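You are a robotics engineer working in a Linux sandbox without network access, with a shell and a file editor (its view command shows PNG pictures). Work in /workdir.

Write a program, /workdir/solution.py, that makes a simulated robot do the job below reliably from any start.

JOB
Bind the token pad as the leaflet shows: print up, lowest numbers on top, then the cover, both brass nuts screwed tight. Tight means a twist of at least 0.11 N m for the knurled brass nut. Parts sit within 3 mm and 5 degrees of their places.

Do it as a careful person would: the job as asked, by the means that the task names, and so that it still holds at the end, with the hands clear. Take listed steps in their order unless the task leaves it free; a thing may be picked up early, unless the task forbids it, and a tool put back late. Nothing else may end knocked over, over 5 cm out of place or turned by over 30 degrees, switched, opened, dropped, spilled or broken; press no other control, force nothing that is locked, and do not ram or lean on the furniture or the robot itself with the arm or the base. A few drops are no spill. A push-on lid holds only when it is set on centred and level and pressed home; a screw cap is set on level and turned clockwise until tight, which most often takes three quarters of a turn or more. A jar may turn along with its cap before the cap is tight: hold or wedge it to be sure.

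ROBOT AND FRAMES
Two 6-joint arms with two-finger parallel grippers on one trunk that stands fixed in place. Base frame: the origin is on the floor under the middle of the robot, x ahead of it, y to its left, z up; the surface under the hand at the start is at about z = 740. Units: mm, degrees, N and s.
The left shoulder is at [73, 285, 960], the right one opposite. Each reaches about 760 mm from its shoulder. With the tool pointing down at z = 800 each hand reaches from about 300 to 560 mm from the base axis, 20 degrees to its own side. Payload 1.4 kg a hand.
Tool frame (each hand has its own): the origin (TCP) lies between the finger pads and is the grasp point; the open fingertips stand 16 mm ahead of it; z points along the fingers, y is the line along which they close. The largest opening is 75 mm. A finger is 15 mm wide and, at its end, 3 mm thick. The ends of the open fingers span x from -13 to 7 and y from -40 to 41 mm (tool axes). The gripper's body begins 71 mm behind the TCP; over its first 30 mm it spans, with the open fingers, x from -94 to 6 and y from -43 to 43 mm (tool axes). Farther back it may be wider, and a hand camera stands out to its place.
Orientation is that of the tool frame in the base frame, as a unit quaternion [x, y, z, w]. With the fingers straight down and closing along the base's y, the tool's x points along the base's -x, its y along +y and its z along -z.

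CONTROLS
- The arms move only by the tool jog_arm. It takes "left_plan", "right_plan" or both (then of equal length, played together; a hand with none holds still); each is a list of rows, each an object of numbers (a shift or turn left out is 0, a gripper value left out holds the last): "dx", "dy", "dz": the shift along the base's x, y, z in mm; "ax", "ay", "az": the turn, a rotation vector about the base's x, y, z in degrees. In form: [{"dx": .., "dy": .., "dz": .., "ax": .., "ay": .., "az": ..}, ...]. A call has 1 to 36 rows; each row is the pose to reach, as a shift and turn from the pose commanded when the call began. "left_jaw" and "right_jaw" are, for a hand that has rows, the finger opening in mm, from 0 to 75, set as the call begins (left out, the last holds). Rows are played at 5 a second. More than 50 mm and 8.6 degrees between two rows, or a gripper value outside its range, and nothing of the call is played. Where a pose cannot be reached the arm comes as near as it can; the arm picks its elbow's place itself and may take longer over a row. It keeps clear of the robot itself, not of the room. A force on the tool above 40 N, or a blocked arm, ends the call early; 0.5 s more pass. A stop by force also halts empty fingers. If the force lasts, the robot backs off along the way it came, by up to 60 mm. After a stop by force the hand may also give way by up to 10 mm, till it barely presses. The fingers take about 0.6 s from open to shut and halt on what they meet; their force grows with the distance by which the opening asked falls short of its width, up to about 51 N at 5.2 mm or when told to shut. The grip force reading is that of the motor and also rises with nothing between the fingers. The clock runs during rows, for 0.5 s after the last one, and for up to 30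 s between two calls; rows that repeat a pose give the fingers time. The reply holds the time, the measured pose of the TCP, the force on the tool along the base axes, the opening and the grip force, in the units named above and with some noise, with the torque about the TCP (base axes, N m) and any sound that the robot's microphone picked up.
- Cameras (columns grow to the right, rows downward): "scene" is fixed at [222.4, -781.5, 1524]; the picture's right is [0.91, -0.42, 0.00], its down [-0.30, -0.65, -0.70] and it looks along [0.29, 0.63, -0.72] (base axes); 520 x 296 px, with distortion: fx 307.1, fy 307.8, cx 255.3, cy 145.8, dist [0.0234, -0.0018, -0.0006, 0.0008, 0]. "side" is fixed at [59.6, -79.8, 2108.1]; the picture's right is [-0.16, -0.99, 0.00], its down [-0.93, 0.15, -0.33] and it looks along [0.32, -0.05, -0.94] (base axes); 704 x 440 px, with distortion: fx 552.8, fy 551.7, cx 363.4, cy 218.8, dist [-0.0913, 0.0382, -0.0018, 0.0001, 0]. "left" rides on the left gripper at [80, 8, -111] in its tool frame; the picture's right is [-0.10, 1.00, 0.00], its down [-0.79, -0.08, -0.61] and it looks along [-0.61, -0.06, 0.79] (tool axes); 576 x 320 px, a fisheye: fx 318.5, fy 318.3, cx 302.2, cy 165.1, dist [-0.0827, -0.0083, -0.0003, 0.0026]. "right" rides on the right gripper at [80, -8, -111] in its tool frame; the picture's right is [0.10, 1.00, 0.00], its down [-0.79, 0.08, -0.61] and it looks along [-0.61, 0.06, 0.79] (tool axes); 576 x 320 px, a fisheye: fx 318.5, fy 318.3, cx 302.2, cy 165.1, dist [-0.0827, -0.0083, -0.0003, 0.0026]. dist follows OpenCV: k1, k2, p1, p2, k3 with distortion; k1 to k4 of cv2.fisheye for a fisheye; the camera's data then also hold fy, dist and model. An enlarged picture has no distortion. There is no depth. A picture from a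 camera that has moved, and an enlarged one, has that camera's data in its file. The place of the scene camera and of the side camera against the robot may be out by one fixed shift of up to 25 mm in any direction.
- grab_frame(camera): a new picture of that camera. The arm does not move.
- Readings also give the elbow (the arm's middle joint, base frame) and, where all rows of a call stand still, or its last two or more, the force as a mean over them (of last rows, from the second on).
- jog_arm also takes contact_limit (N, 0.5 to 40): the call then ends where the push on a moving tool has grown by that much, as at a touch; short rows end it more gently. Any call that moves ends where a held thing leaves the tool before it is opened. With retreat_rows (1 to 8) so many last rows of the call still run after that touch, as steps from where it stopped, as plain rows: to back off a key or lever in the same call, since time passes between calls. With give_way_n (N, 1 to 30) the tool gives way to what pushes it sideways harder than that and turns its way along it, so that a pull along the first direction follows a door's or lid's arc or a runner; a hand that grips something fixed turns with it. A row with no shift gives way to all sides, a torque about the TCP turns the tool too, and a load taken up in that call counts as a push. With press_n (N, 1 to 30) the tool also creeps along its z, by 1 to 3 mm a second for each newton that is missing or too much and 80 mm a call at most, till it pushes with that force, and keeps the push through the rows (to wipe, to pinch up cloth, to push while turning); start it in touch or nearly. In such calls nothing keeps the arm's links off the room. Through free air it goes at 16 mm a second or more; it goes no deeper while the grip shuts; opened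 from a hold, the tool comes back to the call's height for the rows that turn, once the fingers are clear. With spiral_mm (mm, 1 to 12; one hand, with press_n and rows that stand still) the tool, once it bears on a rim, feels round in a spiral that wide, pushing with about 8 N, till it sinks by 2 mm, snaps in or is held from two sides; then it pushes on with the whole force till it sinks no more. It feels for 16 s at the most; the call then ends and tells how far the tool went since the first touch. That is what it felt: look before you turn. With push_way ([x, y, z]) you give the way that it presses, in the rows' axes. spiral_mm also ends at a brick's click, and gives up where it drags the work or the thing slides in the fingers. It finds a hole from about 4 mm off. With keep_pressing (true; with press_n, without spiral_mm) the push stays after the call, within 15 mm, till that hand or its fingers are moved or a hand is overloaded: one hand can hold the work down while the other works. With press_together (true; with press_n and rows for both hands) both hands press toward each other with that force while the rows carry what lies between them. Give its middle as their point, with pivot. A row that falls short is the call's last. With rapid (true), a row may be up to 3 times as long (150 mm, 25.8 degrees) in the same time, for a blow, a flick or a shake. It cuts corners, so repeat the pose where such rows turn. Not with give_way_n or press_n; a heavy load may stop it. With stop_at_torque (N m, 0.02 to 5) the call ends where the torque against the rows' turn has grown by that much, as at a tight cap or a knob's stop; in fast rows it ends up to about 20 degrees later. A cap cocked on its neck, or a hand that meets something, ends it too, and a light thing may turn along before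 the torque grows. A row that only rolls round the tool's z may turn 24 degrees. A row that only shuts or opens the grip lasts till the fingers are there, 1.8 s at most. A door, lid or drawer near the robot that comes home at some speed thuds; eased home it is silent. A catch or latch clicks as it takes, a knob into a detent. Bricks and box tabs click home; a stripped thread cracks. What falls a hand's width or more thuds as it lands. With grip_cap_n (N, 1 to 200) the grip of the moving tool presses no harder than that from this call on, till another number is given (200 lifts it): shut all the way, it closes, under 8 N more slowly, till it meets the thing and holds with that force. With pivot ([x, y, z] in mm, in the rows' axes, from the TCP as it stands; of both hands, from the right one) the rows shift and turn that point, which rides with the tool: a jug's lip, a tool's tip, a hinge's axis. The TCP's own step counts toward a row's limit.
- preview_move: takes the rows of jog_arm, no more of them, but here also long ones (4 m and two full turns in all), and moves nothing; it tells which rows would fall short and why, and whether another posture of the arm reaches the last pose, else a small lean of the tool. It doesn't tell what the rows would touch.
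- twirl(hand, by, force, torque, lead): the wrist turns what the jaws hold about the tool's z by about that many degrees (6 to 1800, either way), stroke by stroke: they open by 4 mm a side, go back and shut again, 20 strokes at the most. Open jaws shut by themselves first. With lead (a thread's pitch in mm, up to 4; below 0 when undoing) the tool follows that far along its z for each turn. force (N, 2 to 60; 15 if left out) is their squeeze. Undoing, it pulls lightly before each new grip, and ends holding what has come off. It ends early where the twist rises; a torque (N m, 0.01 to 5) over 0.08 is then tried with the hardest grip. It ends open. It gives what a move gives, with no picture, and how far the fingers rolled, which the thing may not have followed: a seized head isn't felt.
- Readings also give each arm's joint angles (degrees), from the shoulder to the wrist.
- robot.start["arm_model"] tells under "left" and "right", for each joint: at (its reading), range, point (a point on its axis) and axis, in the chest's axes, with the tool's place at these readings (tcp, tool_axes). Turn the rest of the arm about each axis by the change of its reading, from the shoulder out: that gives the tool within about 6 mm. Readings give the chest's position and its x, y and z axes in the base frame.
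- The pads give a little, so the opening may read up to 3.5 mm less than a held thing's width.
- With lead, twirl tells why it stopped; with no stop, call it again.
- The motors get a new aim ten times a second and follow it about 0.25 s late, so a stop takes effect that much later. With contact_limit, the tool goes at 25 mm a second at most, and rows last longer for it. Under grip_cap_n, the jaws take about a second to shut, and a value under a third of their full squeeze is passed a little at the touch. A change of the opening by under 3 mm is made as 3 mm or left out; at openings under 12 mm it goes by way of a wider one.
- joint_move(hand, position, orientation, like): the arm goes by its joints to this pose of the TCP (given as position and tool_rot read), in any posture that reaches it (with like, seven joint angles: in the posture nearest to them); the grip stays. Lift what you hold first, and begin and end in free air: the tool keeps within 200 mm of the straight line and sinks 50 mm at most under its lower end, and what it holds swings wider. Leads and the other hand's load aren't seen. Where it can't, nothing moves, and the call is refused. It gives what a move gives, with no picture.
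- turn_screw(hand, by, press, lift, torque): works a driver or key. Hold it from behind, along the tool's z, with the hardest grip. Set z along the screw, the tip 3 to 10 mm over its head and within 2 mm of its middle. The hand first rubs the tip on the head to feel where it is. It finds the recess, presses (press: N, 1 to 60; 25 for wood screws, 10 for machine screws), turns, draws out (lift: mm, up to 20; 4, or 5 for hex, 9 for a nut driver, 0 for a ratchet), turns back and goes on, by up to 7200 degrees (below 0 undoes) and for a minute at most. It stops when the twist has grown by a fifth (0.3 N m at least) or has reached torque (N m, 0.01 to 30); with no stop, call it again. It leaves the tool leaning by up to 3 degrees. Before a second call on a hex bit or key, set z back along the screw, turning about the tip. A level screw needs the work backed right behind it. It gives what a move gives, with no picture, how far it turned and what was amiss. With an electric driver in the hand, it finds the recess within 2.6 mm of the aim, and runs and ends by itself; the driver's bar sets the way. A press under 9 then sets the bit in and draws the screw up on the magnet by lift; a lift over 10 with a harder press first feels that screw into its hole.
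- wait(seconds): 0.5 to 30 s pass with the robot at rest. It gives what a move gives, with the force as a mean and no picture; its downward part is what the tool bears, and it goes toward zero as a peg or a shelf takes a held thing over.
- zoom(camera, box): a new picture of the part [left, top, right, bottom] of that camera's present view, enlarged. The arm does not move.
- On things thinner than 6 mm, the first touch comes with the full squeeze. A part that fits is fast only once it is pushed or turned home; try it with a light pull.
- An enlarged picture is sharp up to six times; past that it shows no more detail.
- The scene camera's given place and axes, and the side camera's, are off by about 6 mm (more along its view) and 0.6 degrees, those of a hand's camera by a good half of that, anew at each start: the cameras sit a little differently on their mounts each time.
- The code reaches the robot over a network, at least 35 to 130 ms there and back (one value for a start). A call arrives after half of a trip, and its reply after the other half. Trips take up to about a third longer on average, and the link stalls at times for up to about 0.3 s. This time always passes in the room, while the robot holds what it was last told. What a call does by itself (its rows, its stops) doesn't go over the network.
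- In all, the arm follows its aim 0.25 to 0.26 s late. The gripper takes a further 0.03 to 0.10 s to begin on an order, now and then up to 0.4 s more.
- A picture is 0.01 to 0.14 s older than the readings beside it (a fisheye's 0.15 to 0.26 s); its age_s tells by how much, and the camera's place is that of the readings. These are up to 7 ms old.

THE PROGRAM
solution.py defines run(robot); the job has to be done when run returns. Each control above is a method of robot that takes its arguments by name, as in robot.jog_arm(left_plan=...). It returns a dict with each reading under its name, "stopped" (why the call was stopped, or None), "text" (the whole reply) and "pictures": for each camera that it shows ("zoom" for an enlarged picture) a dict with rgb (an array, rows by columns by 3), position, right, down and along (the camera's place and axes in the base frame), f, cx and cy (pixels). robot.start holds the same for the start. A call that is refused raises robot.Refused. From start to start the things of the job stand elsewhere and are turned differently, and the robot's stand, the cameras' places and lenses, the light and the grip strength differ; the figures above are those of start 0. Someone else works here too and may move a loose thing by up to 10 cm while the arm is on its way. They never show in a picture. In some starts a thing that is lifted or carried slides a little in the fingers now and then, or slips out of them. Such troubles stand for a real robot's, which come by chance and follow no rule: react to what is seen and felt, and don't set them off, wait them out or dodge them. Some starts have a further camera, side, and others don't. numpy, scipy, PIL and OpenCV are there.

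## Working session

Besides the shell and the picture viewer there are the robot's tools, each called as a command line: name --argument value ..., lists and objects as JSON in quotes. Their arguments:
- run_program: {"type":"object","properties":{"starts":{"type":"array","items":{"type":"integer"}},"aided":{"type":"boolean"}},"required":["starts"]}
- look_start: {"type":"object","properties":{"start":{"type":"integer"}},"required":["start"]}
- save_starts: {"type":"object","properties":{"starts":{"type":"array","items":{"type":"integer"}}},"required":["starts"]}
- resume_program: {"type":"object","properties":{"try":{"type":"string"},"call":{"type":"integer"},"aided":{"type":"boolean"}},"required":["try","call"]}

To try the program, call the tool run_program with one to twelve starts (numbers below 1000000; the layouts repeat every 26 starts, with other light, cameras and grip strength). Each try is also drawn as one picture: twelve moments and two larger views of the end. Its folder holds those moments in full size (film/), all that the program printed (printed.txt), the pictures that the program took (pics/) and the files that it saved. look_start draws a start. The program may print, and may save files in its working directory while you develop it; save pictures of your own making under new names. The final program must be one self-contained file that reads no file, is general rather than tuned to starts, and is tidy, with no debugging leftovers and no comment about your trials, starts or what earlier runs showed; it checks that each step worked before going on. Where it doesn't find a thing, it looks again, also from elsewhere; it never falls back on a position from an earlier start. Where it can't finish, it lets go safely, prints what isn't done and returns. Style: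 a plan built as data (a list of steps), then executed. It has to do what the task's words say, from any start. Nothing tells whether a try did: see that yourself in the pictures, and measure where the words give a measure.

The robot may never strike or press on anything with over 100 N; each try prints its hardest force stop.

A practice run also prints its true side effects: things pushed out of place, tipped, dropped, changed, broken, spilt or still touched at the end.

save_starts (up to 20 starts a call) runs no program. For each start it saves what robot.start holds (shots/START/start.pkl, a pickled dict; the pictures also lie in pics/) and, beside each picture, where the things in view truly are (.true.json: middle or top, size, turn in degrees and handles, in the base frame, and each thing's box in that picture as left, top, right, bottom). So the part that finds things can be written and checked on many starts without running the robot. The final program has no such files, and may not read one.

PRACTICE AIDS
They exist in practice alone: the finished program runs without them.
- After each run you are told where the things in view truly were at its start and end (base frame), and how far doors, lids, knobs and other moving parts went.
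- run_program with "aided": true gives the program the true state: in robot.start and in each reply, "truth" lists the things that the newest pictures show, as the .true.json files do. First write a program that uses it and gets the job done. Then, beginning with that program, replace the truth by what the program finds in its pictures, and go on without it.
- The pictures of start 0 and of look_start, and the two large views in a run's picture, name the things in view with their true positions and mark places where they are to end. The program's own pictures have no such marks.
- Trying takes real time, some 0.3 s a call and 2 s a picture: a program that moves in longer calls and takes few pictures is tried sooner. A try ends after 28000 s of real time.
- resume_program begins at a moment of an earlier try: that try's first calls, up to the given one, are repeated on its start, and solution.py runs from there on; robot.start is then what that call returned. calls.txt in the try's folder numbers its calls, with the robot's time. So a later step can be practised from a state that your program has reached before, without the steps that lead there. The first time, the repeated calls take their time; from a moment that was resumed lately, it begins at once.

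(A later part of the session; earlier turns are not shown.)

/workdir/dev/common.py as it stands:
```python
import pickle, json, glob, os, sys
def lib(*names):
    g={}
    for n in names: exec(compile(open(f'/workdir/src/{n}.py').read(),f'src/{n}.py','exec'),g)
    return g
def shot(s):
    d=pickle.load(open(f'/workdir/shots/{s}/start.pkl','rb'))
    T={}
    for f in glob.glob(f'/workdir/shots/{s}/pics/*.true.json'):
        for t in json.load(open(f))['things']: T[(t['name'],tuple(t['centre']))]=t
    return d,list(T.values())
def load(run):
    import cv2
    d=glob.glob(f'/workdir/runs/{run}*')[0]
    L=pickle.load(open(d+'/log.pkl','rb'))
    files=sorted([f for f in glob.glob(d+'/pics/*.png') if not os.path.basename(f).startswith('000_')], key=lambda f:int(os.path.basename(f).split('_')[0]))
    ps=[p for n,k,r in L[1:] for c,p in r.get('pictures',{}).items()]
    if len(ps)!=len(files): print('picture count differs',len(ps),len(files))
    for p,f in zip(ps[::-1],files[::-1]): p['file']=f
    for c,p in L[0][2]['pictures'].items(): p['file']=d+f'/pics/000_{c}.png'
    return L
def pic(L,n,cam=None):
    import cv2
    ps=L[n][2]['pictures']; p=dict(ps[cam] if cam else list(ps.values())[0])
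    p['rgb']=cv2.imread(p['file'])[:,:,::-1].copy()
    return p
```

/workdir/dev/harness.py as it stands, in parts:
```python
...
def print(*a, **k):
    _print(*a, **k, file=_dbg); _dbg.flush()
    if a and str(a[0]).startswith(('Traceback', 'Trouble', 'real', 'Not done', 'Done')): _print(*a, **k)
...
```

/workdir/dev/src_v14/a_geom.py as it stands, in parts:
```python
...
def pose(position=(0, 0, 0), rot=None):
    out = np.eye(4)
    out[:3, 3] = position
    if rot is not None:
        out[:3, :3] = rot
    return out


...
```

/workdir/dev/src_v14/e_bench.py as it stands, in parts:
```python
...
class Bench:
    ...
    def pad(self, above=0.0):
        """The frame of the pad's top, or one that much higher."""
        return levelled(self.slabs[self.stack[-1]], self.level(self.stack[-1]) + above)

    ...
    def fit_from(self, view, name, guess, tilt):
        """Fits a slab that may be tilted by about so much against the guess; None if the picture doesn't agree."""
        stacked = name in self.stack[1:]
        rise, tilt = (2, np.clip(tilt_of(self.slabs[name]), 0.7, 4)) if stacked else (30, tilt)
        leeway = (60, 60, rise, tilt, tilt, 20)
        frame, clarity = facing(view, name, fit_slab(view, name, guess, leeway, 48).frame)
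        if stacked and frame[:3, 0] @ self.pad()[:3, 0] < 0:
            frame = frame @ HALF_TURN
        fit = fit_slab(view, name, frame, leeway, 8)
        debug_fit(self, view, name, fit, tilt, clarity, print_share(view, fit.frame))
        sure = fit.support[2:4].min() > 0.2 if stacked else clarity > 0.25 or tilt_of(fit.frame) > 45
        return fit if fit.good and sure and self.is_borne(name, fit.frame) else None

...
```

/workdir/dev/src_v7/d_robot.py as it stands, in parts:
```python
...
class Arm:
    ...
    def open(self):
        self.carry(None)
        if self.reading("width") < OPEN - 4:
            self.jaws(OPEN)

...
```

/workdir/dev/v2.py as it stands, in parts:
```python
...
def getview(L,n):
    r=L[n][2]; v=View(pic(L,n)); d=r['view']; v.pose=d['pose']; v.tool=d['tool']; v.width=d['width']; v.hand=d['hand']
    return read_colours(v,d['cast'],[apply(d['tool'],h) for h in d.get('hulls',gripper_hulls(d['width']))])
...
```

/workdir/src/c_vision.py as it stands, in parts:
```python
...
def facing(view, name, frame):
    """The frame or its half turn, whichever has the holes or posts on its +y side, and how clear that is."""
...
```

```bash
cd /workdir && d=runs/098_start1005; grep -E "Trouble|CHECK| move | slide |STOP|posts|round|close|fit yellow True" $d/dbg.txt | cut -c1-150 | head -48; sed -n '1,75p' src/d_robot.py
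```

```text
8 move pink True right 11 grip [0. 0. 8.] 180 0 to [401.37 -88.89 783.7 ] 159 stance 0
27 fit yellow True [0.88 1.   1.   1.   0.06 0.  ] [213.72 100.09 773.63] 85.08 tilt 0.24 [0.7  0.56 0.17]
Trouble: the fingers don't get down beside the pink
31 fit yellow True [1.   1.   1.   0.93 0.06 0.  ] [213.76  99.91 774.51] 85.15 tilt 0.26 [0.7  0.67 0.14]
31 slide yellow left 189 grip [20.  0. 16.] 0 by [93.97 34.2   0.  ] [1.52 2.81]
46 fit yellow True [1.   1.   1.   0.91 0.12 0.  ] [278.14 137.1  774.23] 75.31 tilt 0.09 [0.7  0.61 0.14]
49 fit yellow True [1.   1.   1.   0.93 0.12 0.  ] [278.11 137.15 774.14] 75.34 tilt 0.07 [0.7  0.64 0.14]
49 slide yellow left 37 grip [-20.   0.  16.] 0 by [ 93.97 -34.2    0.  ] [ 0.32 43.83]
61 fit yellow True [0.88 1.   0.86 0.95 0.12 0.  ] [304.72 123.32 774.08] 74.7 tilt 0.23 [0.7  0.64 0.14]
64 move pink False left 22 grip [60.  0.  8.] 360 0 to [430.  90. 750.] -120 stance 0
89 move pink True left 0 grip [0. 0. 8.] 180 0 to [304.74 123.31 783.7 ] 75 stance 0
Trouble: the pink slipped from the left hand
105 move pink True left 0 grip [0. 0. 8.] 180 0 to [304.74 123.31 783.7 ] 75 stance 0
123 round [335.84 169.59 795.  ] tilt 0.0 score 0.69 found 1.0 err 0.053
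124 fit yellow True [1.   0.5  1.   0.86 0.06 0.  ] [305.11 123.98 773.91] 74.84 tilt 0.14 [0.7  0.67 0.14]
129 round [335.45 169.68 795.  ] tilt 0.0 score 0.51 found 1.0 err 0.052
130 fit yellow True [1.   0.46 1.   0.84 0.12 0.  ] [304.82 124.   773.98] 74.84 tilt 0.13 [0.7  0.75 0.13]
135 round [306.83 177.09 795.  ] tilt 0.0 score 0.35 found 0.28 err 0.366
136 fit yellow True [1.   0.29 1.   0.8  0.06 0.06] [304.57 123.96 773.69] 74.92 tilt 0.23 [0.7  0.67 0.14]
142 fit yellow True [1.   0.46 1.   0.84 0.06 0.  ] [304.74 124.16 773.82] 74.86 tilt 0.15 [0.7  0.67 0.15]
Trouble: the posts can't be made out
155 move pink True left 10 grip [ 2.02 -0.    9.31] 180 16 to [304.75 124.15 783.7 ] 75 stance 0
172 round [335.73 169.46 795.  ] tilt 0.0 score 0.71 found 1.0 err 0.048
173 fit yellow True [1.   0.62 1.   0.23 0.19 0.06] [304.83 123.64 773.56] 74.83 tilt 0.12 [0.7  0.86 0.08]
178 round [335.56 169.26 795.  ] tilt 0.0 score 0.41 found 0.88 err 0.029
179 fit yellow True [1.   0.46 1.   0.23 0.12 0.06] [304.83 123.58 773.83] 74.81 tilt 0.15 [0.7  0.78 0.13]
185 fit yellow True [1.   0.54 1.   0.84 0.12 0.  ] [304.86 123.54 773.8 ] 74.85 tilt 0.16 [0.7  0.75 0.14]
190 round [309.22 165.8  795.  ] tilt 0.0 score 0.36 found 0.36 err 0.059
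191 fit yellow True [1.   0.5  1.   0.84 0.12 0.06] [305.01 123.72 774.13] 74.86 tilt 0.18 [0.7  0.81 0.13]
Trouble: the posts can't be made out
206 move pink True left 0 grip [0. 0. 8.] 180 0 to [305.03 123.74 783.7 ] 75 stance 0
226 fit yellow True [1.   0.67 1.   0.91 0.06 0.  ] [304.76 124.34 774.05] 74.87 tilt 0.17 [0.7  0.61 0.14]
232 fit yellow True [1.   0.46 1.   0.84 0.06 0.  ] [305.04 123.85 773.73] 74.87 tilt 0.15 [0.7  0.67 0.15]
237 round [335.29 169.63 795.  ] tilt 0.0 score 0.48 found 0.77 err 0.059
238 fit yellow True [1.   0.96 1.   1.   0.06 0.  ] [304.73 124.05 773.99] 74.87 tilt 0.1 [0.7  0.75 0.13]
244 fit yellow True [1.   0.5  1.   0.84 0.06 0.  ] [304.72 124.04 773.64] 74.89 tilt 0.12 [0.7  0.64 0.15]
Trouble: the posts can't be made out


# ------------------------------------------------------------- calibration

class Trouble(Exception):
    """A step didn't go as planned."""


class Unseen(Trouble):
    """A part doesn't show from anywhere."""


class Calibration:
    """Kalman filter over the errors of both arms' readings and the places of the slabs that they see."""

    # joint offsets, the sag of four joints, shift and tilt of the arm's foot, turn of the camera
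    USUAL = [0.0, 0.4, 0.2, 0.0, 0.0, 0.0] + [0.35, 0.3, 0.6, -0.6] + [0, 0, 1] + [0.0, -0.9] + [0.0, 0.0, 0.0]
    SPREAD = [0.6, 0.7, 0.7, 3.0, 1.8, 3.0] + [0.4, 0.6, 0.4, 0.5] + [2, 2, 2] + [0.5, 0.4] + [0.3, 0.4, 0.3]
    NOISE = np.array([1.0, 1.0, 0.6, 0.2, 0.2, 0.25])

    def __init__(self):
        size = len(self.SPREAD)
        self.slots = {hand: size * i + np.arange(size) for i, hand in enumerate(HANDS)}
        self.slots.update({name: 2 * size + 3 * i + np.arange(3) for i, name in enumerate(THICKNESS)})
        self.covariance = np.diag(np.square(self.SPREAD * 2 + [0.0] * 3 * len(THICKNESS)))
        self.state = np.array(self.USUAL * 2 + [0.0] * 3 * len(THICKNESS))
        self.placed, self.sightings = set(), collections.Counter()

    def observe(self, arm, view, name, fit, level):
        """Takes in a slab seen lying level with its top at that height; one that has moved starts anew."""
        in_tool = inverse(arm.truly(view.posture)) @ fit.frame
        noise = 4 * fit.covariance + np.diag(self.NOISE ** 2)
        own, place = self.slots[arm.hand], self.slots[name]
        used = np.concatenate([own, place])

        def misfit(values):
            seen = arm.truly(view.posture, values[:-3]) @ in_tool
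            return difference(seen, flat_pose(*values[-3:-1], level, values[-1]))

        for anew in ([False, True] if name in self.placed else [True]):
            state, covariance = self.state.copy(), self.covariance.copy()
            if anew:
                state[place] = *fit.frame[:2, 3], yaw_of(fit.frame)
                covariance[place] = covariance[:, place] = 0
                covariance[place, place] = 300.0 ** 2
            estimate, slopes = state, np.zeros((6, len(state)))
            for _ in range(3):
                error = misfit(estimate[used])
                slopes[:, used] = np.transpose([misfit(estimate[used] + step) - error
                                                for step in 0.01 * np.eye(len(used))]) / 0.01
                error = error + slopes @ (state - estimate)
                weight = np.linalg.inv(slopes @ covariance @ slopes.T + noise)
                gain = covariance @ slopes.T @ weight
                estimate = state - gain @ error
            debug('cal', arm.hand, name, anew, error, round(error @ weight @ error, 1))
            if error @ weight @ error < 22:
                self.state, self.covariance = estimate, covariance - gain @ slopes @ covariance
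                self.covariance = (self.covariance + self.covariance.T) / 2
                self.placed.add(name)
                self.sightings[arm.hand] += 1
                return


# -------------------------------------------------------------------- arms

ROW_KEYS = ("dx", "dy", "dz", "ax", "ay", "az")
OPEN = 75.0
SAFE = TABLE + POST_TOP + 17
STAND_EDGE = np.array([178.0, 858.0])       # x and z of the robot's stand, which the hands keep clear of
BULGES, BULGE_RADII = np.array([(-50.0, 0, -76), (80, 0, -115)]), np.array([55.0, 10.0])    # gripper body, camera
ZEROED_AT = np.array([370.0, 0.0, 900.0])   # from the floor under an arm's foot: where its position reads true
ELBOW_SHARE = 8.5       # the most of that zeroing that falls on the elbow: a stretched arm gets only a part
FINGERTIP = np.array([5.5, 1.65, 14.2])
CAMERA_HULL = np.array([(x, y, z) for x, z in ((98, -108), (68, -92), (0, -150), (90, -140)) for y in (-28, 28)], float)
```

```bash
cd /workdir/dev && python3 v2.py 098_start1005 4 0.45 1.0 122 123 128 129 134 135 140 141 171 177 183 189
```

```text
picture count differs 85 86
```

View /workdir/dev/t.png

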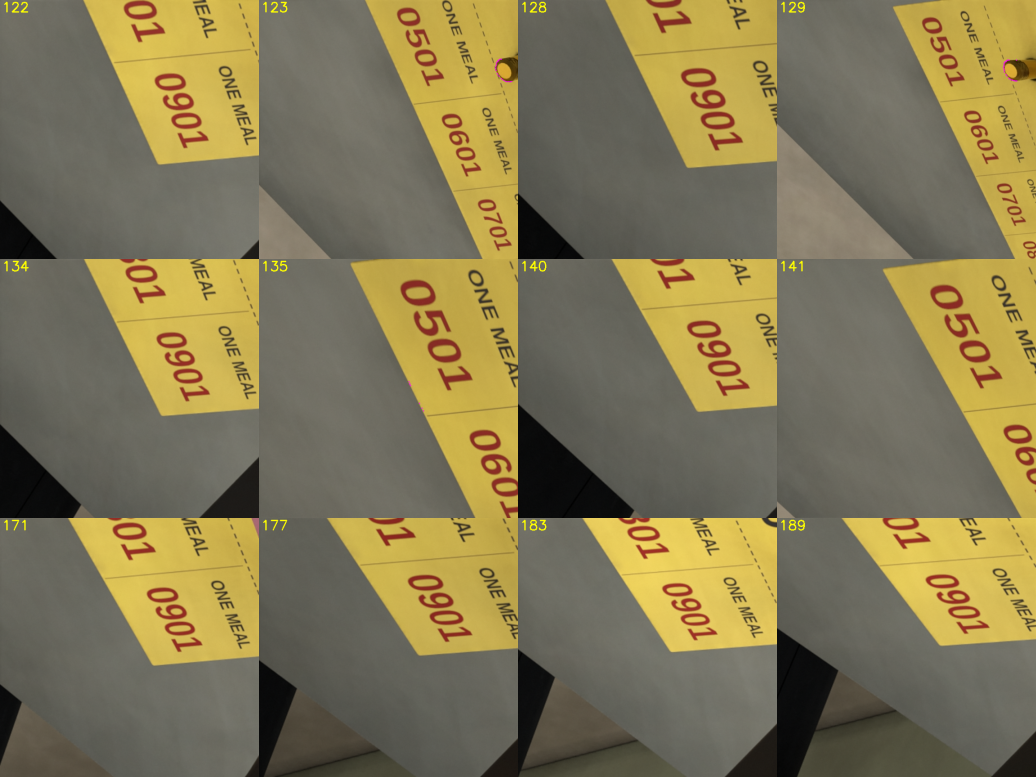

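```bash
cd /workdir/dev && cat > /tmp/t.py <<'E'
import sys; sys.path.insert(0,'/workdir/dev')
from v2 import *
import glob,re
from multiprocessing import Pool
def one(d):
    run=d.split('/')[-1]; out=[]
    try: L=load(run)
    except Exception: return out
    for l in open(d+'/dbg.txt'):
        m=re.match(r'(\d+) fit (\w+) True .*\[([^\[]+)\]$',l.strip())
        if not m: continue
        a=m.group(3).split()
        if len(a)!=3 or float(a[0])>4.01: continue
        n=int(m.group(1)); v=getview(L,n); name,F=L[n][2]['fits'][0]; F=v.pose@F
        f,c=facing(v,name,F); out.append((run,n,name,c*np.sign(f[:3,0]@F[:3,0])))
    return out
R=sum(Pool(4).map(one,sorted(glob.glob('../runs/089*')+glob.glob('../runs/095*'))),[])
for name in ('blue','green','yellow','pink','cover'):
    c=np.array([r[3] for r in R if r[2]==name]); print(name,len(c),np.percentile(c,[0,1,5,25,50]).round(2))
print([r for r in R if r[3]<0])
E
python3 /tmp/t.py 2>&1 | tail -7 | cut -c1-900
```

```text
    ...<2 lines>...
                       out=out,
                       weights=wgt)
    slices_having_nans = np.isnan(arr[-1, ...])
                                  ~~~^^^^^^^^^
IndexError: index -1 is out of bounds for axis 0 with size 0
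```

```bash
cd /workdir/dev && sed -i 's/print(name,len(c),np.percentile(c,\[0,1,5,25,50\]).round(2))/print(name,len(c),len(c) and np.percentile(c,[0,1,5,25,50]).round(2))/; s#glob.glob(.\.\./runs/095\*.)#glob.glob("../runs/09[58]*")+glob.glob("../runs/083*")+glob.glob("../runs/070*")#' /tmp/t.py; python3 /tmp/t.py 2>&1 | tail -7 | cut -c1-1200
```

```text
picture count differs 85 86
blue 0 0
green 0 0
yellow 27 [-0.86 -0.85 -0.83 -0.75 -0.64]
pink 13 [0.5  0.5  0.52 0.56 0.61]
cover 220 [0.   0.   0.08 0.5  0.97]
[('095_start1005', 695, 'yellow', np.float64(-0.6111111111111112)), ('095_start1005', 711, 'yellow', np.float64(-0.8333333333333334)), ('095_start1005', 713, 'yellow', np.float64(-0.8333333333333334)), ('095_start1005', 716, 'yellow', np.float64(-0.6666666666666666)), ('098_start1005', 27, 'yellow', np.float64(-0.5555555555555556)), ('098_start1005', 31, 'yellow', np.float64(-0.6388888888888888)), ('098_start1005', 46, 'yellow', np.float64(-0.6111111111111112)), ('098_start1005', 49, 'yellow', np.float64(-0.6388888888888888)), ('098_start1005', 61, 'yellow', np.float64(-0.6111111111111112)), ('098_start1005', 124, 'yellow', np.float64(-0.6666666666666667)), ('098_start1005', 130, 'yellow', np.float64(-0.75)), ('098_start1005', 136, 'yellow', np.float64(-0.6666666666666667)), ('098_start1005', 142, 'yellow', np.float64(-0.6666666666666667)), ('098_start1005', 173, 'yellow', np.float64(-0.8611111111111112)), ('098_start1005', 179, 'yellow', np.float64(-0.7777777777777778)), ('098_start1005', 185, 'yellow', np.float64(-0.75)), ('098_start1005', 191, 'yellow', np.float64(-0.8055555555555556)), ('098_start1005', 226, 'yellow', np.float64(-0.6111111111111112)), ('098_start1005', 232, 'ye
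```

```bash
cd /workdir/dev && sed -i 's/^print(\[r for r in R if r\[3\]<0\])/print([r for r in R if r[3]<0 and "1005" not in r[0]])/' /tmp/t.py; python3 /tmp/t.py 2>&1 | tail -1 | cut -c1-600; cd ..; python3 - <<'E'
from dev.sub import sub
sub('src/e_bench.py',('if stacked and frame[:3, 0] @ self.pad()[:3, 0] < 0:','if stacked and clarity < 0.55 and frame[:3, 0] @ self.pad()[:3, 0] < 0:'))
E
rm -rf dev/src_v15; cp -r src dev/src_v15; python3 dev/final.py; cp solution.py dev/final_v4.py; wc solution.py; grep -n -E "debug|checkpoint|open\(|truth|pickle" solution.py; sed -n 1,30p solution.py; cat dev/final.py | head -40
```

```text
[]
unused ['run']
lines 2281 long []
  2281  14021 111451 solution.py
"""Binds the token pad: four wads and the cover go over the back board's posts, and two nuts are screwed tight.

The hands' cameras find the parts and calibrate the arms on the way. Every part is measured again in the
fingers and after it is let go. The steps are listed in PLAN, at the end of this file.
Units are mm, degrees, N and N m; a pose is a 4 x 4 matrix in the base frame.
"""

import collections
import copy
import itertools

import cv2
import numpy as np
from scipy.spatial import ConvexHull, cKDTree
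from scipy.spatial.transform import Rotation

UP = np.array([0.0, 0.0, 1.0])
HANDS = ("left", "right")


# ---------------------------------------------------------------- geometry

def turn(axis, degrees):
    """Rotation matrix about an axis."""
    axis = np.asarray(axis, float)
    return Rotation.from_rotvec(axis / np.linalg.norm(axis) * np.radians(degrees)).as_matrix()


def rotvec(rot):
    return np.degrees(Rotation.from_matrix(rot).as_rotvec())
"""src without the development calls -> solution.py"""
import ast, glob, re
text = ''.join(open(f).read() for f in sorted(glob.glob('/workdir/src/[a-w]_*.py')))
lines = text.split('\n'); drop = set()
def is_dev(n):
    return isinstance(n, ast.Expr) and isinstance(n.value, ast.Call) and re.match(r'debug|checkpoint', getattr(n.value.func, 'id', ''))
for n in ast.walk(ast.parse(text)):
    if is_dev(n) or isinstance(n, ast.If) and not n.orelse and all(map(is_dev, n.body)):
        drop |= set(range(n.lineno - 1, n.end_lineno))
out = '\n'.join(l for i, l in enumerate(lines) if i not in drop)
tree = ast.parse(out)
open('/workdir/solution.py', 'w').write(out)
names = [n.name for n in ast.walk(tree) if isinstance(n, (ast.FunctionDef, ast.ClassDef))]
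names += [t.id for n in tree.body if isinstance(n, ast.Assign) for t in ast.walk(n.targets[0]) if isinstance(t, ast.Name)]
print('unused', [n for n in names if len(re.findall(r'\b%s\b' % n, out)) < 2])
for f in ast.walk(tree):
    if isinstance(f, ast.FunctionDef):
        used = {n.id for n in ast.walk(f) if isinstance(n, ast.Name) and isinstance(n.ctx, ast.Load)}
        un = [a.arg for a in f.args.args if a.arg not in used | {'self'}] + [n.id for n in ast.walk(f) if isinstance(n, ast.Name) and isinstance(n.ctx, ast.Store) and n.id not in used | {'_'}]
        if un: print(f.name, 'unused', un)
print('lines', out.count('\n'), 'long', [(i + 1, len(l)) for i, l in enumerate(out.split('\n')) if len(l) > 120])
```

run_program --starts '[130,131,132,133,134,135,136,137,138,139,140,141]'

```text
start 130: the program ran to its end; ended at 1644 s after 974 calls; force stops 0; side effects: none; picture: runs/099_start130/film.png
truly, at the start (base frame, mm): back board middle [492.0, -178.0, 767.0], turned -77.0 degrees; blue token wad middle [608.0, 23.0, 745.0], turned -124.0 degrees; green token wad middle [321.0, -291.0, 745.0], turned 174.0 degrees; yellow token wad middle [329.0, -61.0, 745.0], turned 60.0 degrees; pink token wad middle [480.0, -463.0, 745.0], turned -11.0 degrees; red pad cover middle [601.0, -179.0, 755.0], turned -84.0 degrees; knurled brass nut middle [648.0, 178.0, 745.0], turned -53.0 degrees; knurled brass nut middle [663.0, -483.0, 745.0], turned 33.0 degrees; cover rest middle [601.0, -179.0, 747.0], turned -84.0 degrees
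truly, at the end (base frame, mm): back board middle [477.0, -172.0, 767.0], turned 108.0 degrees; blue token wad middle [477.0, -172.0, 749.0], turned 108.0 degrees; green token wad middle [477.0, -172.0, 759.0], turned 108.0 degrees; yellow token wad middle [477.0, -173.0, 769.0], turned 108.0 degrees; pink token wad middle [477.0, -173.0, 779.0], turned 108.0 degrees; red pad cover middle [477.0, -173.0, 785.0], turned 108.0 degrees; knurled brass nut middle [445.0, -128.0, 792.0], turned -119.0 degrees; knurled brass nut middle [477.0, -227.0, 792.0], turned -102.0 degrees; cover rest middle [601.0, -179.0, 747.0], turned -85.0 degrees
Trouble: the green isn't where it was
Done: the pad is bound

start 131: the program ran to its end; ended at 1607 s after 955 calls; force stops 0; side effects: none; picture: runs/099_start131/film.png
truly, at the start (base frame, mm): back board middle [453.0, 80.0, 767.0], turned -84.0 degrees; blue token wad middle [681.0, 407.0, 745.0], turned 24.0 degrees; green token wad middle [588.0, -180.0, 745.0], turned -74.0 degrees; yellow token wad middle [453.0, 386.0, 745.0], turned -45.0 degrees; pink token wad middle [318.0, 40.0, 745.0], turned 156.0 degrees; red pad cover middle [584.0, 37.0, 755.0], turned -81.0 degrees; knurled brass nut middle [424.0, 215.0, 745.0], turned -19.0 degrees; knurled brass nut middle [659.0, 68.0, 745.0], turned -69.0 degrees
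truly, at the end (base frame, mm): back board middle [410.0, 117.0, 767.0], turned -33.0 degrees; blue token wad middle [410.0, 117.0, 749.0], turned -33.0 degrees; green token wad middle [410.0, 117.0, 759.0], turned -33.0 degrees; yellow token wad middle [410.0, 116.0, 769.0], turned -33.0 degrees; pink token wad middle [410.0, 117.0, 779.0], turned -33.0 degrees; red pad cover middle [410.0, 117.0, 785.0], turned -33.0 degrees; knurled brass nut middle [375.0, 159.0, 792.0], turned -14.0 degrees; knurled brass nut middle [463.0, 103.0, 792.0], turned 29.0 degrees
Done: the pad is bound

start 132: the program ran to its end; ended at 1536 s after 877 calls; force stops 0; side effects: none; picture: runs/099_start132/film.png
truly, at the start (base frame, mm): back board middle [316.0, -337.0, 767.0], turned 105.0 degrees; blue token wad middle [452.0, -141.0, 745.0], turned 34.0 degrees; green token wad middle [487.0, -300.0, 745.0], turned -138.0 degrees; yellow token wad middle [472.0, 51.0, 745.0], turned -65.0 degrees; pink token wad middle [638.0, -368.0, 745.0], turned -108.0 degrees; red pad cover middle [628.0, -160.0, 755.0], turned -111.0 degrees; knurled brass nut middle [564.0, 122.0, 745.0], turned -25.0 degrees; knurled brass nut middle [567.0, -490.0, 745.0], turned 15.0 degrees
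truly, at the end (base frame, mm): back board middle [337.0, -339.0, 767.0], turned 90.0 degrees; blue token wad middle [337.0, -340.0, 749.0], turned 90.0 degrees; green token wad middle [337.0, -340.0, 759.0], turned 90.0 degrees; yellow token wad middle [337.0, -340.0, 769.0], turned 90.0 degrees; pink token wad middle [337.0, -340.0, 779.0], turned 90.0 degrees; red pad cover middle [337.0, -340.0, 785.0], turned 90.0 degrees; knurled brass nut middle [320.0, -287.0, 792.0], turned 50.0 degrees; knurled brass nut middle [320.0, -391.0, 792.0], turned -96.0 degrees; cover rest middle [628.0, -160.0, 747.0], turned -111.0 degrees
Done: the pad is bound

start 133: the program ran to its end; ended at 1687 s after 957 calls; force stops 0; side effects: none; picture: runs/099_start133/film.png
truly, at the start (base frame, mm): back board middle [437.0, -53.0, 767.0], turned 28.0 degrees; blue token wad middle [600.0, 133.0, 745.0], turned 114.0 degrees; green token wad middle [434.0, -371.0, 745.0], turned -137.0 degrees; yellow token wad middle [424.0, 179.0, 745.0], turned 168.0 degrees; pink token wad middle [593.0, -268.0, 745.0], turned 118.0 degrees; red pad cover middle [582.0, -77.0, 755.0], turned -104.0 degrees; knurled brass nut middle [504.0, 326.0, 745.0], turned 44.0 degrees; knurled brass nut middle [368.0, -251.0, 745.0], turned -129.0 degrees
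truly, at the end (base frame, mm): back board middle [414.0, -67.0, 767.0], turned 99.0 degrees; blue token wad middle [414.0, -67.0, 749.0], turned 99.0 degrees; green token wad middle [414.0, -67.0, 759.0], turned 99.0 degrees; yellow token wad middle [414.0, -67.0, 769.0], turned 99.0 degrees; pink token wad middle [415.0, -67.0, 779.0], turned 98.0 degrees; red pad cover middle [415.0, -67.0, 785.0], turned 99.0 degrees; knurled brass nut middle [389.0, -18.0, 792.0], turned 83.0 degrees; knurled brass nut middle [405.0, -121.0, 792.0], turned 9.0 degrees
Trouble: the nut slipped from the right hand
Trouble: the nut isn't where it was
Trouble: the nut slipped from the right hand
Done: the pad is bound

start 134: the program ran to its end; ended at 1536 s after 858 calls; force stops 0; side effects: none; picture: runs/099_start134/film.png
truly, at the start (base frame, mm): back board middle [306.0, -128.0, 767.0], turned -129.0 degrees; blue token wad middle [628.0, 156.0, 745.0], turned -88.0 degrees; green token wad middle [553.0, -471.0, 745.0], turned 143.0 degrees; yellow token wad middle [435.0, 115.0, 745.0], turned 90.0 degrees; pink token wad middle [576.0, -175.0, 745.0], turned 118.0 degrees; red pad cover middle [610.0, -10.0, 755.0], turned -90.0 degrees; knurled brass nut middle [457.0, 386.0, 745.0], turned 126.0 degrees; knurled brass nut middle [457.0, -80.0, 745.0], turned -7.0 degrees; cover rest middle [610.0, -10.0, 747.0], turned -90.0 degrees
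truly, at the end (base frame, mm): back board middle [329.0, -115.0, 767.0], turned -143.0 degrees; blue token wad middle [329.0, -115.0, 749.0], turned -143.0 degrees; green token wad middle [328.0, -115.0, 759.0], turned -143.0 degrees; yellow token wad middle [329.0, -115.0, 769.0], turned -143.0 degrees; pink token wad middle [329.0, -115.0, 779.0], turned -143.0 degrees; red pad cover middle [329.0, -115.0, 785.0], turned -142.0 degrees; knurled brass nut middle [297.0, -160.0, 792.0], turned 140.0 degrees; knurled brass nut middle [380.0, -97.0, 792.0], turned -44.0 degrees
Done: the pad is bound

start 135: the program ran to its end; ended at 1532 s after 887 calls; force stops 0; side effects: none; picture: runs/099_start135/film.png
truly, at the start (base frame, mm): back board middle [401.0, -98.0, 767.0], turned 176.0 degrees; blue token wad middle [661.0, 211.0, 745.0], turned -8.0 degrees; green token wad middle [552.0, -244.0, 745.0], turned -176.0 degrees; yellow token wad middle [383.0, 189.0, 745.0], turned 125.0 degrees; pink token wad middle [506.0, -500.0, 745.0], turned 9.0 degrees; red pad cover middle [573.0, 6.0, 755.0], turned -59.0 degrees; knurled brass nut middle [675.0, 294.0, 745.0], turned -161.0 degrees; knurled brass nut middle [520.0, -178.0, 745.0], turned -29.0 degrees; leaflet middle [778.0, -89.0, 873.0], turned -83.0 degrees
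truly, at the end (base frame, mm): back board middle [417.0, -78.0, 767.0], turned 170.0 degrees; blue token wad middle [417.0, -78.0, 749.0], turned 170.0 degrees; green token wad middle [417.0, -78.0, 759.0], turned 170.0 degrees; yellow token wad middle [417.0, -78.0, 769.0], turned 170.0 degrees; pink token wad middle [417.0, -78.0, 779.0], turned 170.0 degrees; red pad cover middle [417.0, -78.0, 785.0], turned 170.0 degrees; knurled brass nut middle [363.0, -85.0, 792.0], turned 145.0 degrees; knurled brass nut middle [465.0, -104.0, 792.0], turned 122.0 degrees
Done: the pad is bound

start 136: the program ran to its end; ended at 1684 s after 955 calls; force stops 0; side effects: none; picture: runs/099_start136/film.png
truly, at the start (base frame, mm): back board middle [480.0, -13.0, 767.0], turned 172.0 degrees; blue token wad middle [525.0, 298.0, 745.0], turned -128.0 degrees; green token wad middle [345.0, -125.0, 745.0], turned -98.0 degrees; yellow token wad middle [348.0, 117.0, 745.0], turned -135.0 degrees; pink token wad middle [599.0, -290.0, 745.0], turned -52.0 degrees; red pad cover middle [634.0, 21.0, 755.0], turned -103.0 degrees; knurled brass nut middle [570.0, 187.0, 745.0], turned -154.0 degrees; knurled brass nut middle [509.0, -147.0, 745.0], turned 101.0 degrees; cover rest middle [634.0, 21.0, 747.0], turned -103.0 degrees
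truly, at the end (base frame, mm): back board middle [452.0, 54.0, 767.0], turned 34.0 degrees; blue token wad middle [451.0, 53.0, 749.0], turned 34.0 degrees; green token wad middle [452.0, 53.0, 759.0], turned 34.0 degrees; yellow token wad middle [451.0, 54.0, 769.0], turned 34.0 degrees; pink token wad middle [451.0, 54.0, 779.0], turned 34.0 degrees; red pad cover middle [451.0, 54.0, 785.0], turned 34.0 degrees; knurled brass nut middle [399.0, 39.0, 792.0], turned -46.0 degrees; knurled brass nut middle [485.0, 97.0, 792.0], turned 179.0 degrees
Done: the pad is bound

start 137: the program ran to its end; ended at 1907 s after 1082 calls; force stops 0; side effects: none; picture: runs/099_start137/film.png
truly, at the start (base frame, mm): back board middle [545.0, -218.0, 767.0], turned -58.0 degrees; blue token wad middle [693.0, 317.0, 745.0], turned -72.0 degrees; green token wad middle [459.0, -35.0, 745.0], turned -54.0 degrees; yellow token wad middle [543.0, 173.0, 745.0], turned -139.0 degrees; pink token wad middle [415.0, -384.0, 745.0], turned 84.0 degrees; red pad cover middle [578.0, -26.0, 755.0], turned -87.0 degrees; knurled brass nut middle [390.0, 358.0, 745.0], turned 106.0 degrees; knurled brass nut middle [610.0, -364.0, 745.0], turned -57.0 degrees
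truly, at the end (base frame, mm): back board middle [452.0, -214.0, 767.0], turned 1.0 degrees; blue token wad middle [452.0, -215.0, 749.0], turned 1.0 degrees; green token wad middle [452.0, -215.0, 759.0], turned 2.0 degrees; yellow token wad middle [451.0, -215.0, 769.0], turned 1.0 degrees; pink token wad middle [451.0, -215.0, 779.0], turned 1.0 degrees; red pad cover middle [451.0, -215.0, 785.0], turned 1.0 degrees; knurled brass nut middle [503.0, -196.0, 792.0], turned 112.0 degrees; knurled brass nut middle [399.0, -199.0, 792.0], turned -117.0 degrees
Trouble: the fingers haven't got the blue
Trouble: the blue slipped from the left hand
Trouble: the blue isn't where it was
Trouble: the yellow slipped from the left hand
Trouble: the pink has slid to the fingers' ends
Trouble: the cover slipped from the right hand
Done: the pad is bound

start 138: the program ran to its end; ended at 2012 s after 1127 calls; force stops 0; side effects: none; picture: runs/099_start138/film.png
truly, at the start (base frame, mm): back board middle [374.0, -71.0, 767.0], turned -126.0 degrees; blue token wad middle [528.0, 329.0, 745.0], turned 178.0 degrees; green token wad middle [395.0, -280.0, 745.0], turned 41.0 degrees; yellow token wad middle [345.0, 124.0, 745.0], turned -80.0 degrees; pink token wad middle [636.0, -545.0, 745.0], turned 127.0 degrees; red pad cover middle [520.0, -50.0, 755.0], turned -106.0 degrees; knurled brass nut middle [560.0, 108.0, 745.0], turned 23.0 degrees; knurled brass nut middle [502.0, -366.0, 745.0], turned -48.0 degrees; cover rest middle [520.0, -50.0, 747.0], turned -106.0 degrees
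truly, at the end (base frame, mm): back board middle [383.0, -54.0, 767.0], turned -137.0 degrees; blue token wad middle [383.0, -54.0, 749.0], turned -137.0 degrees; green token wad middle [383.0, -54.0, 759.0], turned -137.0 degrees; yellow token wad middle [383.0, -54.0, 769.0], turned -137.0 degrees; pink token wad middle [383.0, -53.0, 779.0], turned -137.0 degrees; red pad cover middle [383.0, -53.0, 785.0], turned -137.0 degrees; knurled brass nut middle [432.0, -31.0, 792.0], turned 99.0 degrees; knurled brass nut middle [357.0, -102.0, 792.0], turned -34.0 degrees
Trouble: the blue slipped from the left hand
Trouble: the green has slid to the fingers' ends
Trouble: the green slipped from the right hand
Trouble: the yellow slipped from the left hand
Trouble: the cover slipped from the right hand
Done: the pad is bound

start 139: the program ran to its end; ended at 1914 s after 1043 calls; force stops 0; side effects: none; picture: runs/099_start139/film.png
truly, at the start (base frame, mm): back board middle [509.0, -59.0, 767.0], turned 99.0 degrees; blue token wad middle [540.0, 213.0, 745.0], turned 31.0 degrees; green token wad middle [416.0, -325.0, 745.0], turned -174.0 degrees; yellow token wad middle [364.0, -122.0, 745.0], turned -157.0 degrees; pink token wad middle [656.0, -317.0, 745.0], turned -78.0 degrees; red pad cover middle [618.0, -6.0, 755.0], turned -74.0 degrees; knurled brass nut middle [345.0, 94.0, 745.0], turned -20.0 degrees; knurled brass nut middle [480.0, -182.0, 745.0], turned 54.0 degrees
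truly, at the end (base frame, mm): back board middle [419.0, 37.0, 767.0], turned 41.0 degrees; blue token wad middle [419.0, 37.0, 749.0], turned 42.0 degrees; green token wad middle [419.0, 38.0, 759.0], turned 42.0 degrees; yellow token wad middle [419.0, 38.0, 769.0], turned 42.0 degrees; pink token wad middle [419.0, 37.0, 779.0], turned 42.0 degrees; red pad cover middle [418.0, 37.0, 785.0], turned 41.0 degrees; knurled brass nut middle [369.0, 16.0, 792.0], turned -85.0 degrees; knurled brass nut middle [447.0, 84.0, 792.0], turned 121.0 degrees
Trouble: the nut isn't on its post
Done: the pad is bound

start 140: the program ran to its end; ended at 1492 s after 874 calls; force stops 0; side effects: none; picture: runs/099_start140/film.png
truly, at the start (base frame, mm): back board middle [576.0, -227.0, 767.0], turned -127.0 degrees; blue token wad middle [321.0, 37.0, 745.0], turned -40.0 degrees; green token wad middle [324.0, -187.0, 745.0], turned 150.0 degrees; yellow token wad middle [274.0, 238.0, 745.0], turned -125.0 degrees; pink token wad middle [367.0, -422.0, 745.0], turned -163.0 degrees; red pad cover middle [555.0, 57.0, 755.0], turned -93.0 degrees; knurled brass nut middle [481.0, -26.0, 745.0], turned -72.0 degrees; knurled brass nut middle [482.0, -250.0, 745.0], turned 176.0 degrees; cover rest middle [555.0, 57.0, 747.0], turned -93.0 degrees
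truly, at the end (base frame, mm): back board middle [452.0, -136.0, 767.0], turned 125.0 degrees; blue token wad middle [452.0, -136.0, 749.0], turned 125.0 degrees; green token wad middle [452.0, -136.0, 759.0], turned 125.0 degrees; yellow token wad middle [452.0, -136.0, 769.0], turned 125.0 degrees; pink token wad middle [452.0, -136.0, 779.0], turned 125.0 degrees; red pad cover middle [452.0, -136.0, 785.0], turned 125.0 degrees; knurled brass nut middle [408.0, -102.0, 792.0], turned 39.0 degrees; knurled brass nut middle [467.0, -188.0, 792.0], turned -118.0 degrees
Trouble: the yellow isn't where it was
Trouble: the pink slipped from the right hand
Trouble: the cover slipped from the right hand
Done: the pad is bound

start 141: the program ran to its end; ended at 1784 s after 1032 calls; force stops 0; side effects: none; picture: runs/099_start141/film.png
truly, at the start (base frame, mm): back board middle [426.0, -150.0, 767.0], turned -3.0 degrees; blue token wad middle [647.0, 250.0, 745.0], turned -86.0 degrees; green token wad middle [433.0, -289.0, 745.0], turned -25.0 degrees; yellow token wad middle [436.0, 142.0, 745.0], turned -37.0 degrees; pink token wad middle [449.0, -25.0, 745.0], turned 100.0 degrees; red pad cover middle [642.0, 16.0, 755.0], turned -124.0 degrees; knurled brass nut middle [502.0, 298.0, 745.0], turned 61.0 degrees; knurled brass nut middle [637.0, -139.0, 745.0], turned 114.0 degrees
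truly, at the end (base frame, mm): back board middle [447.0, -149.0, 767.0], turned -19.0 degrees; blue token wad middle [447.0, -149.0, 749.0], turned -19.0 degrees; green token wad middle [447.0, -149.0, 759.0], turned -19.0 degrees; yellow token wad middle [447.0, -149.0, 769.0], turned -18.0 degrees; pink token wad middle [447.0, -149.0, 779.0], turned -18.0 degrees; red pad cover middle [447.0, -149.0, 785.0], turned -18.0 degrees; knurled brass nut middle [501.0, -150.0, 792.0], turned -15.0 degrees; knurled brass nut middle [403.0, -116.0, 792.0], turned 67.0 degrees
Trouble: the nut doesn't sit well in the fingers
Done: the pad is bound
```

```bash
cd /workdir && cmp solution.py dev/final_v4.py && echo same; ls runs/099_start130 runs/099_start130/film | head -40; ls runs/099_start130/pics | tail -6; grep -n "#" solution.py | grep -v -- "----" | cut -c1-150; grep -c slipped runs/099*/printed.txt; python3 - <<'E'
import glob,cv2,numpy as np,re
ims=[]
for d in sorted(glob.glob('runs/099_*')):
    f=sorted(glob.glob(d+'/pics/*.png'),key=lambda p:int(re.match(r'\d+',p.split('/')[-1]).group()))
    im=cv2.resize(cv2.imread(f[-3]),(330,330),interpolation=cv2.INTER_AREA); cv2.putText(im,d[-3:],(4,24),0,0.8,(0,255,255),2); ims.append(im)
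cv2.imwrite('dev/end099.png',np.vstack([np.hstack(ims[i:i+4]) for i in (0,4,8)]))
E
```

```text
same
runs/099_start130:
calls.txt
film
film.png
pics
printed.txt
solution.py

runs/099_start130/film:
00_0s.png
01_54s.png
02_94s.png
03_164s.png
04_267s.png
05_371s.png
06_577s.png
07_752s.png
08_926s.png
09_1145s.png
10_1344s.png
11_1644s.png
931_zoom.json
931_zoom.png
942_zoom.json
942_zoom.png
969_zoom.json
969_zoom.png
236:NUT_FACE = NUT_PROFILE[:2]      # all that looks like brass where the nut's side mirrors the cover
241:# hue (middle, half width), least saturation and least value, against the table's grey
704:    # joint offsets, the sag of four joints, shift and tilt of the arm's foot, turn of the camera
756:STAND_EDGE = np.array([178.0, 858.0])       # x and z of the robot's stand, which the hands keep clear of
757:BULGES, BULGE_RADII = np.array([(-50.0, 0, -76), (80, 0, -115)]), np.array([55.0, 10.0])    # gripper body, camera
758:ZEROED_AT = np.array([370.0, 0.0, 900.0])   # from the floor under an arm's foot: where its position reads true
759:ELBOW_SHARE = 8.5       # the most of that zeroing that falls on the elbow: a stretched arm gets only a part
1000:                return      # something is in the way
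1073:WADS = sorted(FIRST_NUMBERS, key=FIRST_NUMBERS.get, reverse=True)   # from the bottom up
1125:            self.bumps.append(frame)    # something lies under the slab there
2020:HOLD_DOWN = 26.0        # the press that keeps the pad from turning along with a tight nut
2021:FLEX = 0.14             # how much lower the tool reads for each newton of that press
2193:            break   # fingertips that rub on the cover would falsify the torque
runs/099_start130/printed.txt:0
runs/099_start131/printed.txt:0
runs/099_start132/printed.txt:0
runs/099_start133/printed.txt:2
runs/099_start134/printed.txt:0
runs/099_start135/printed.txt:0
runs/099_start136/printed.txt:0
runs/099_start137/printed.txt:3
runs/099_start138/printed.txt:4
runs/099_start139/printed.txt:0
runs/099_start140/printed.txt:2
runs/099_start141/printed.txt:0
```

View /workdir/dev/end099.png

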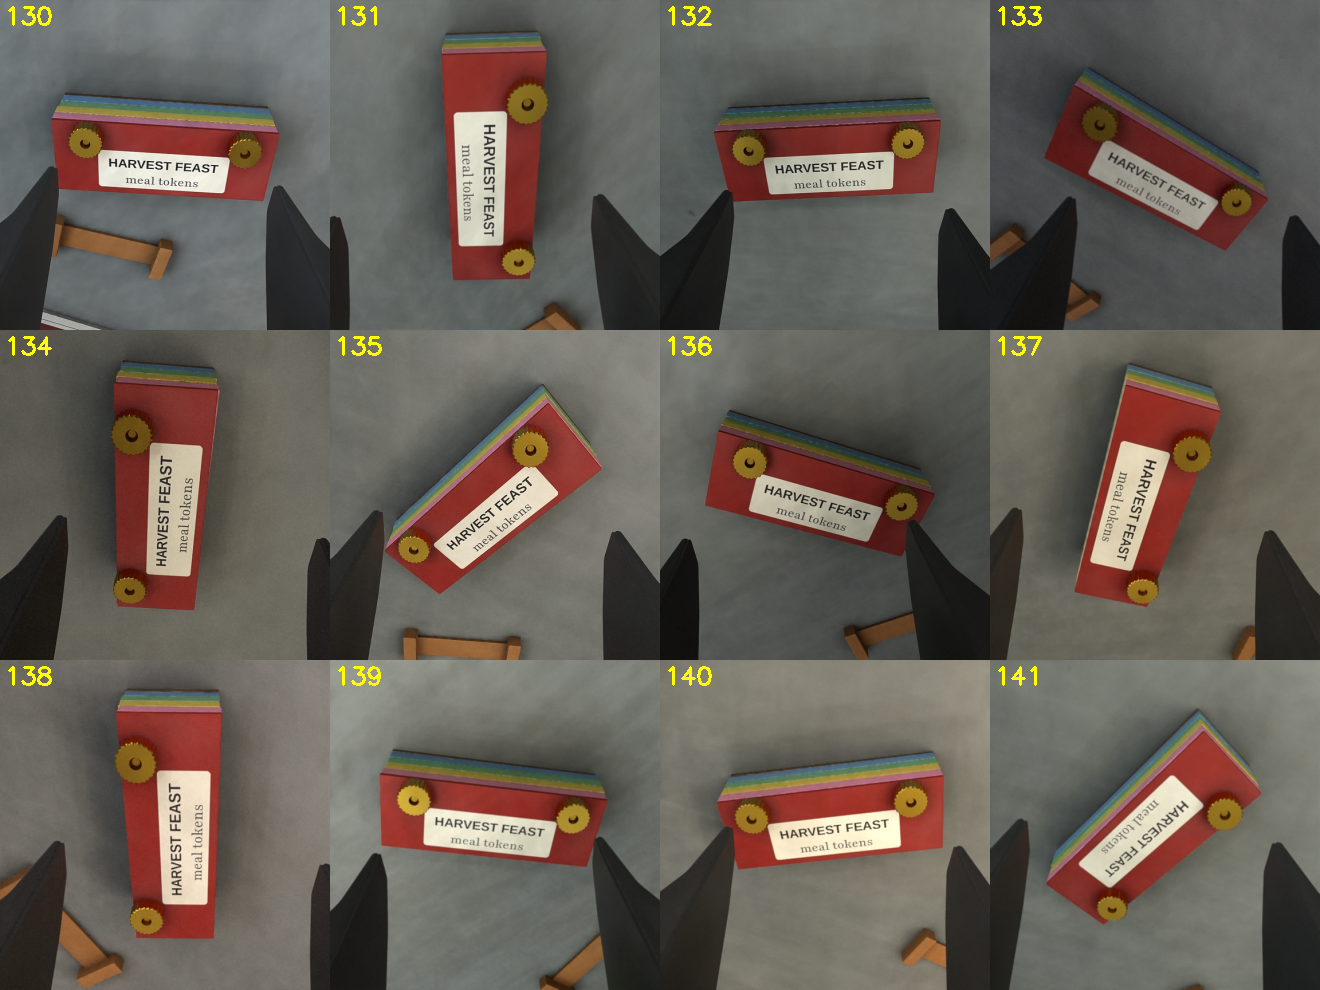

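View /workdir/runs/099_start137/film.png

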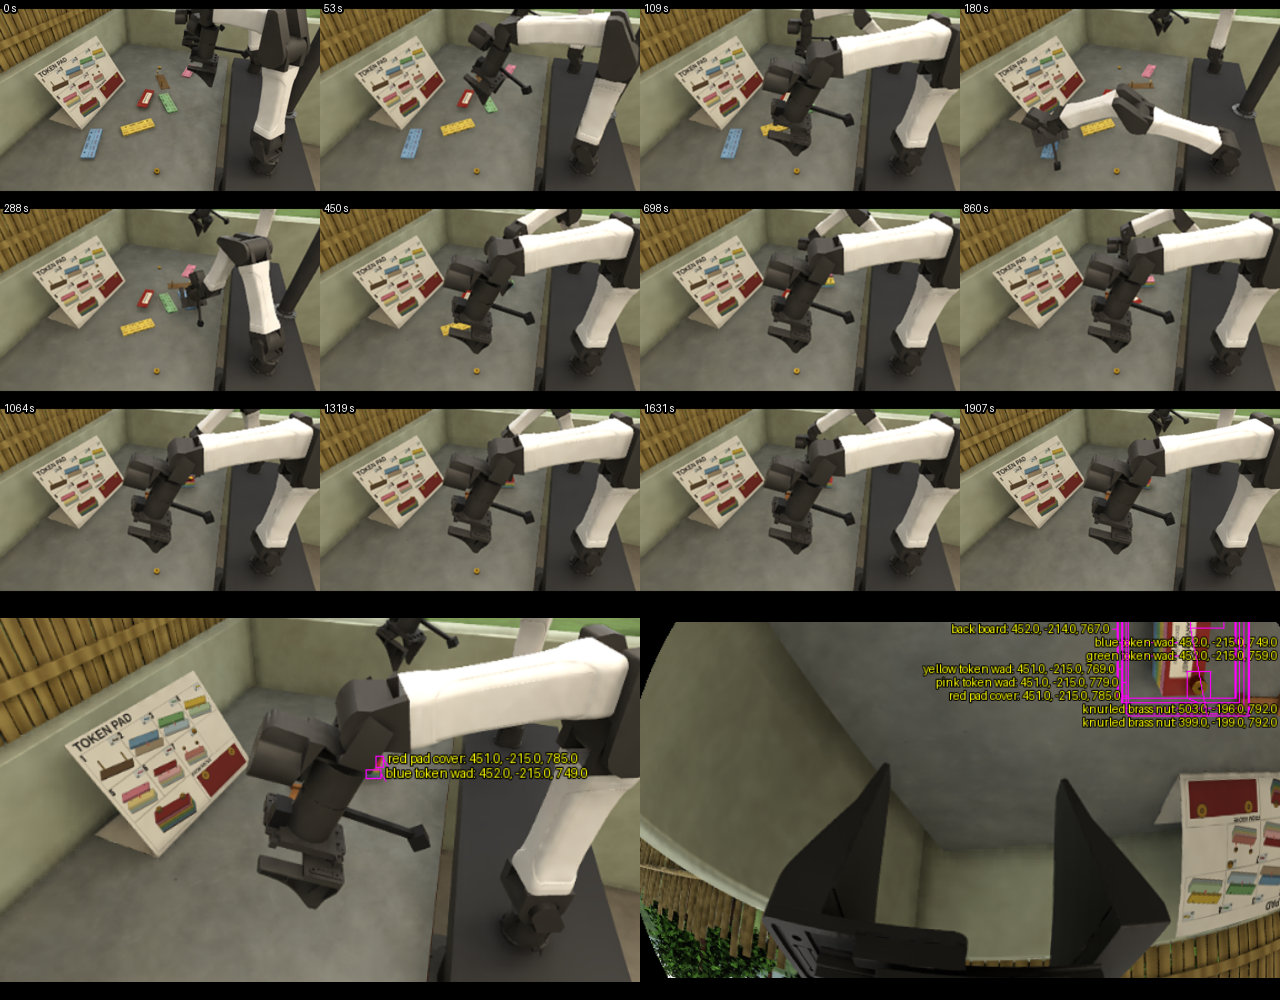

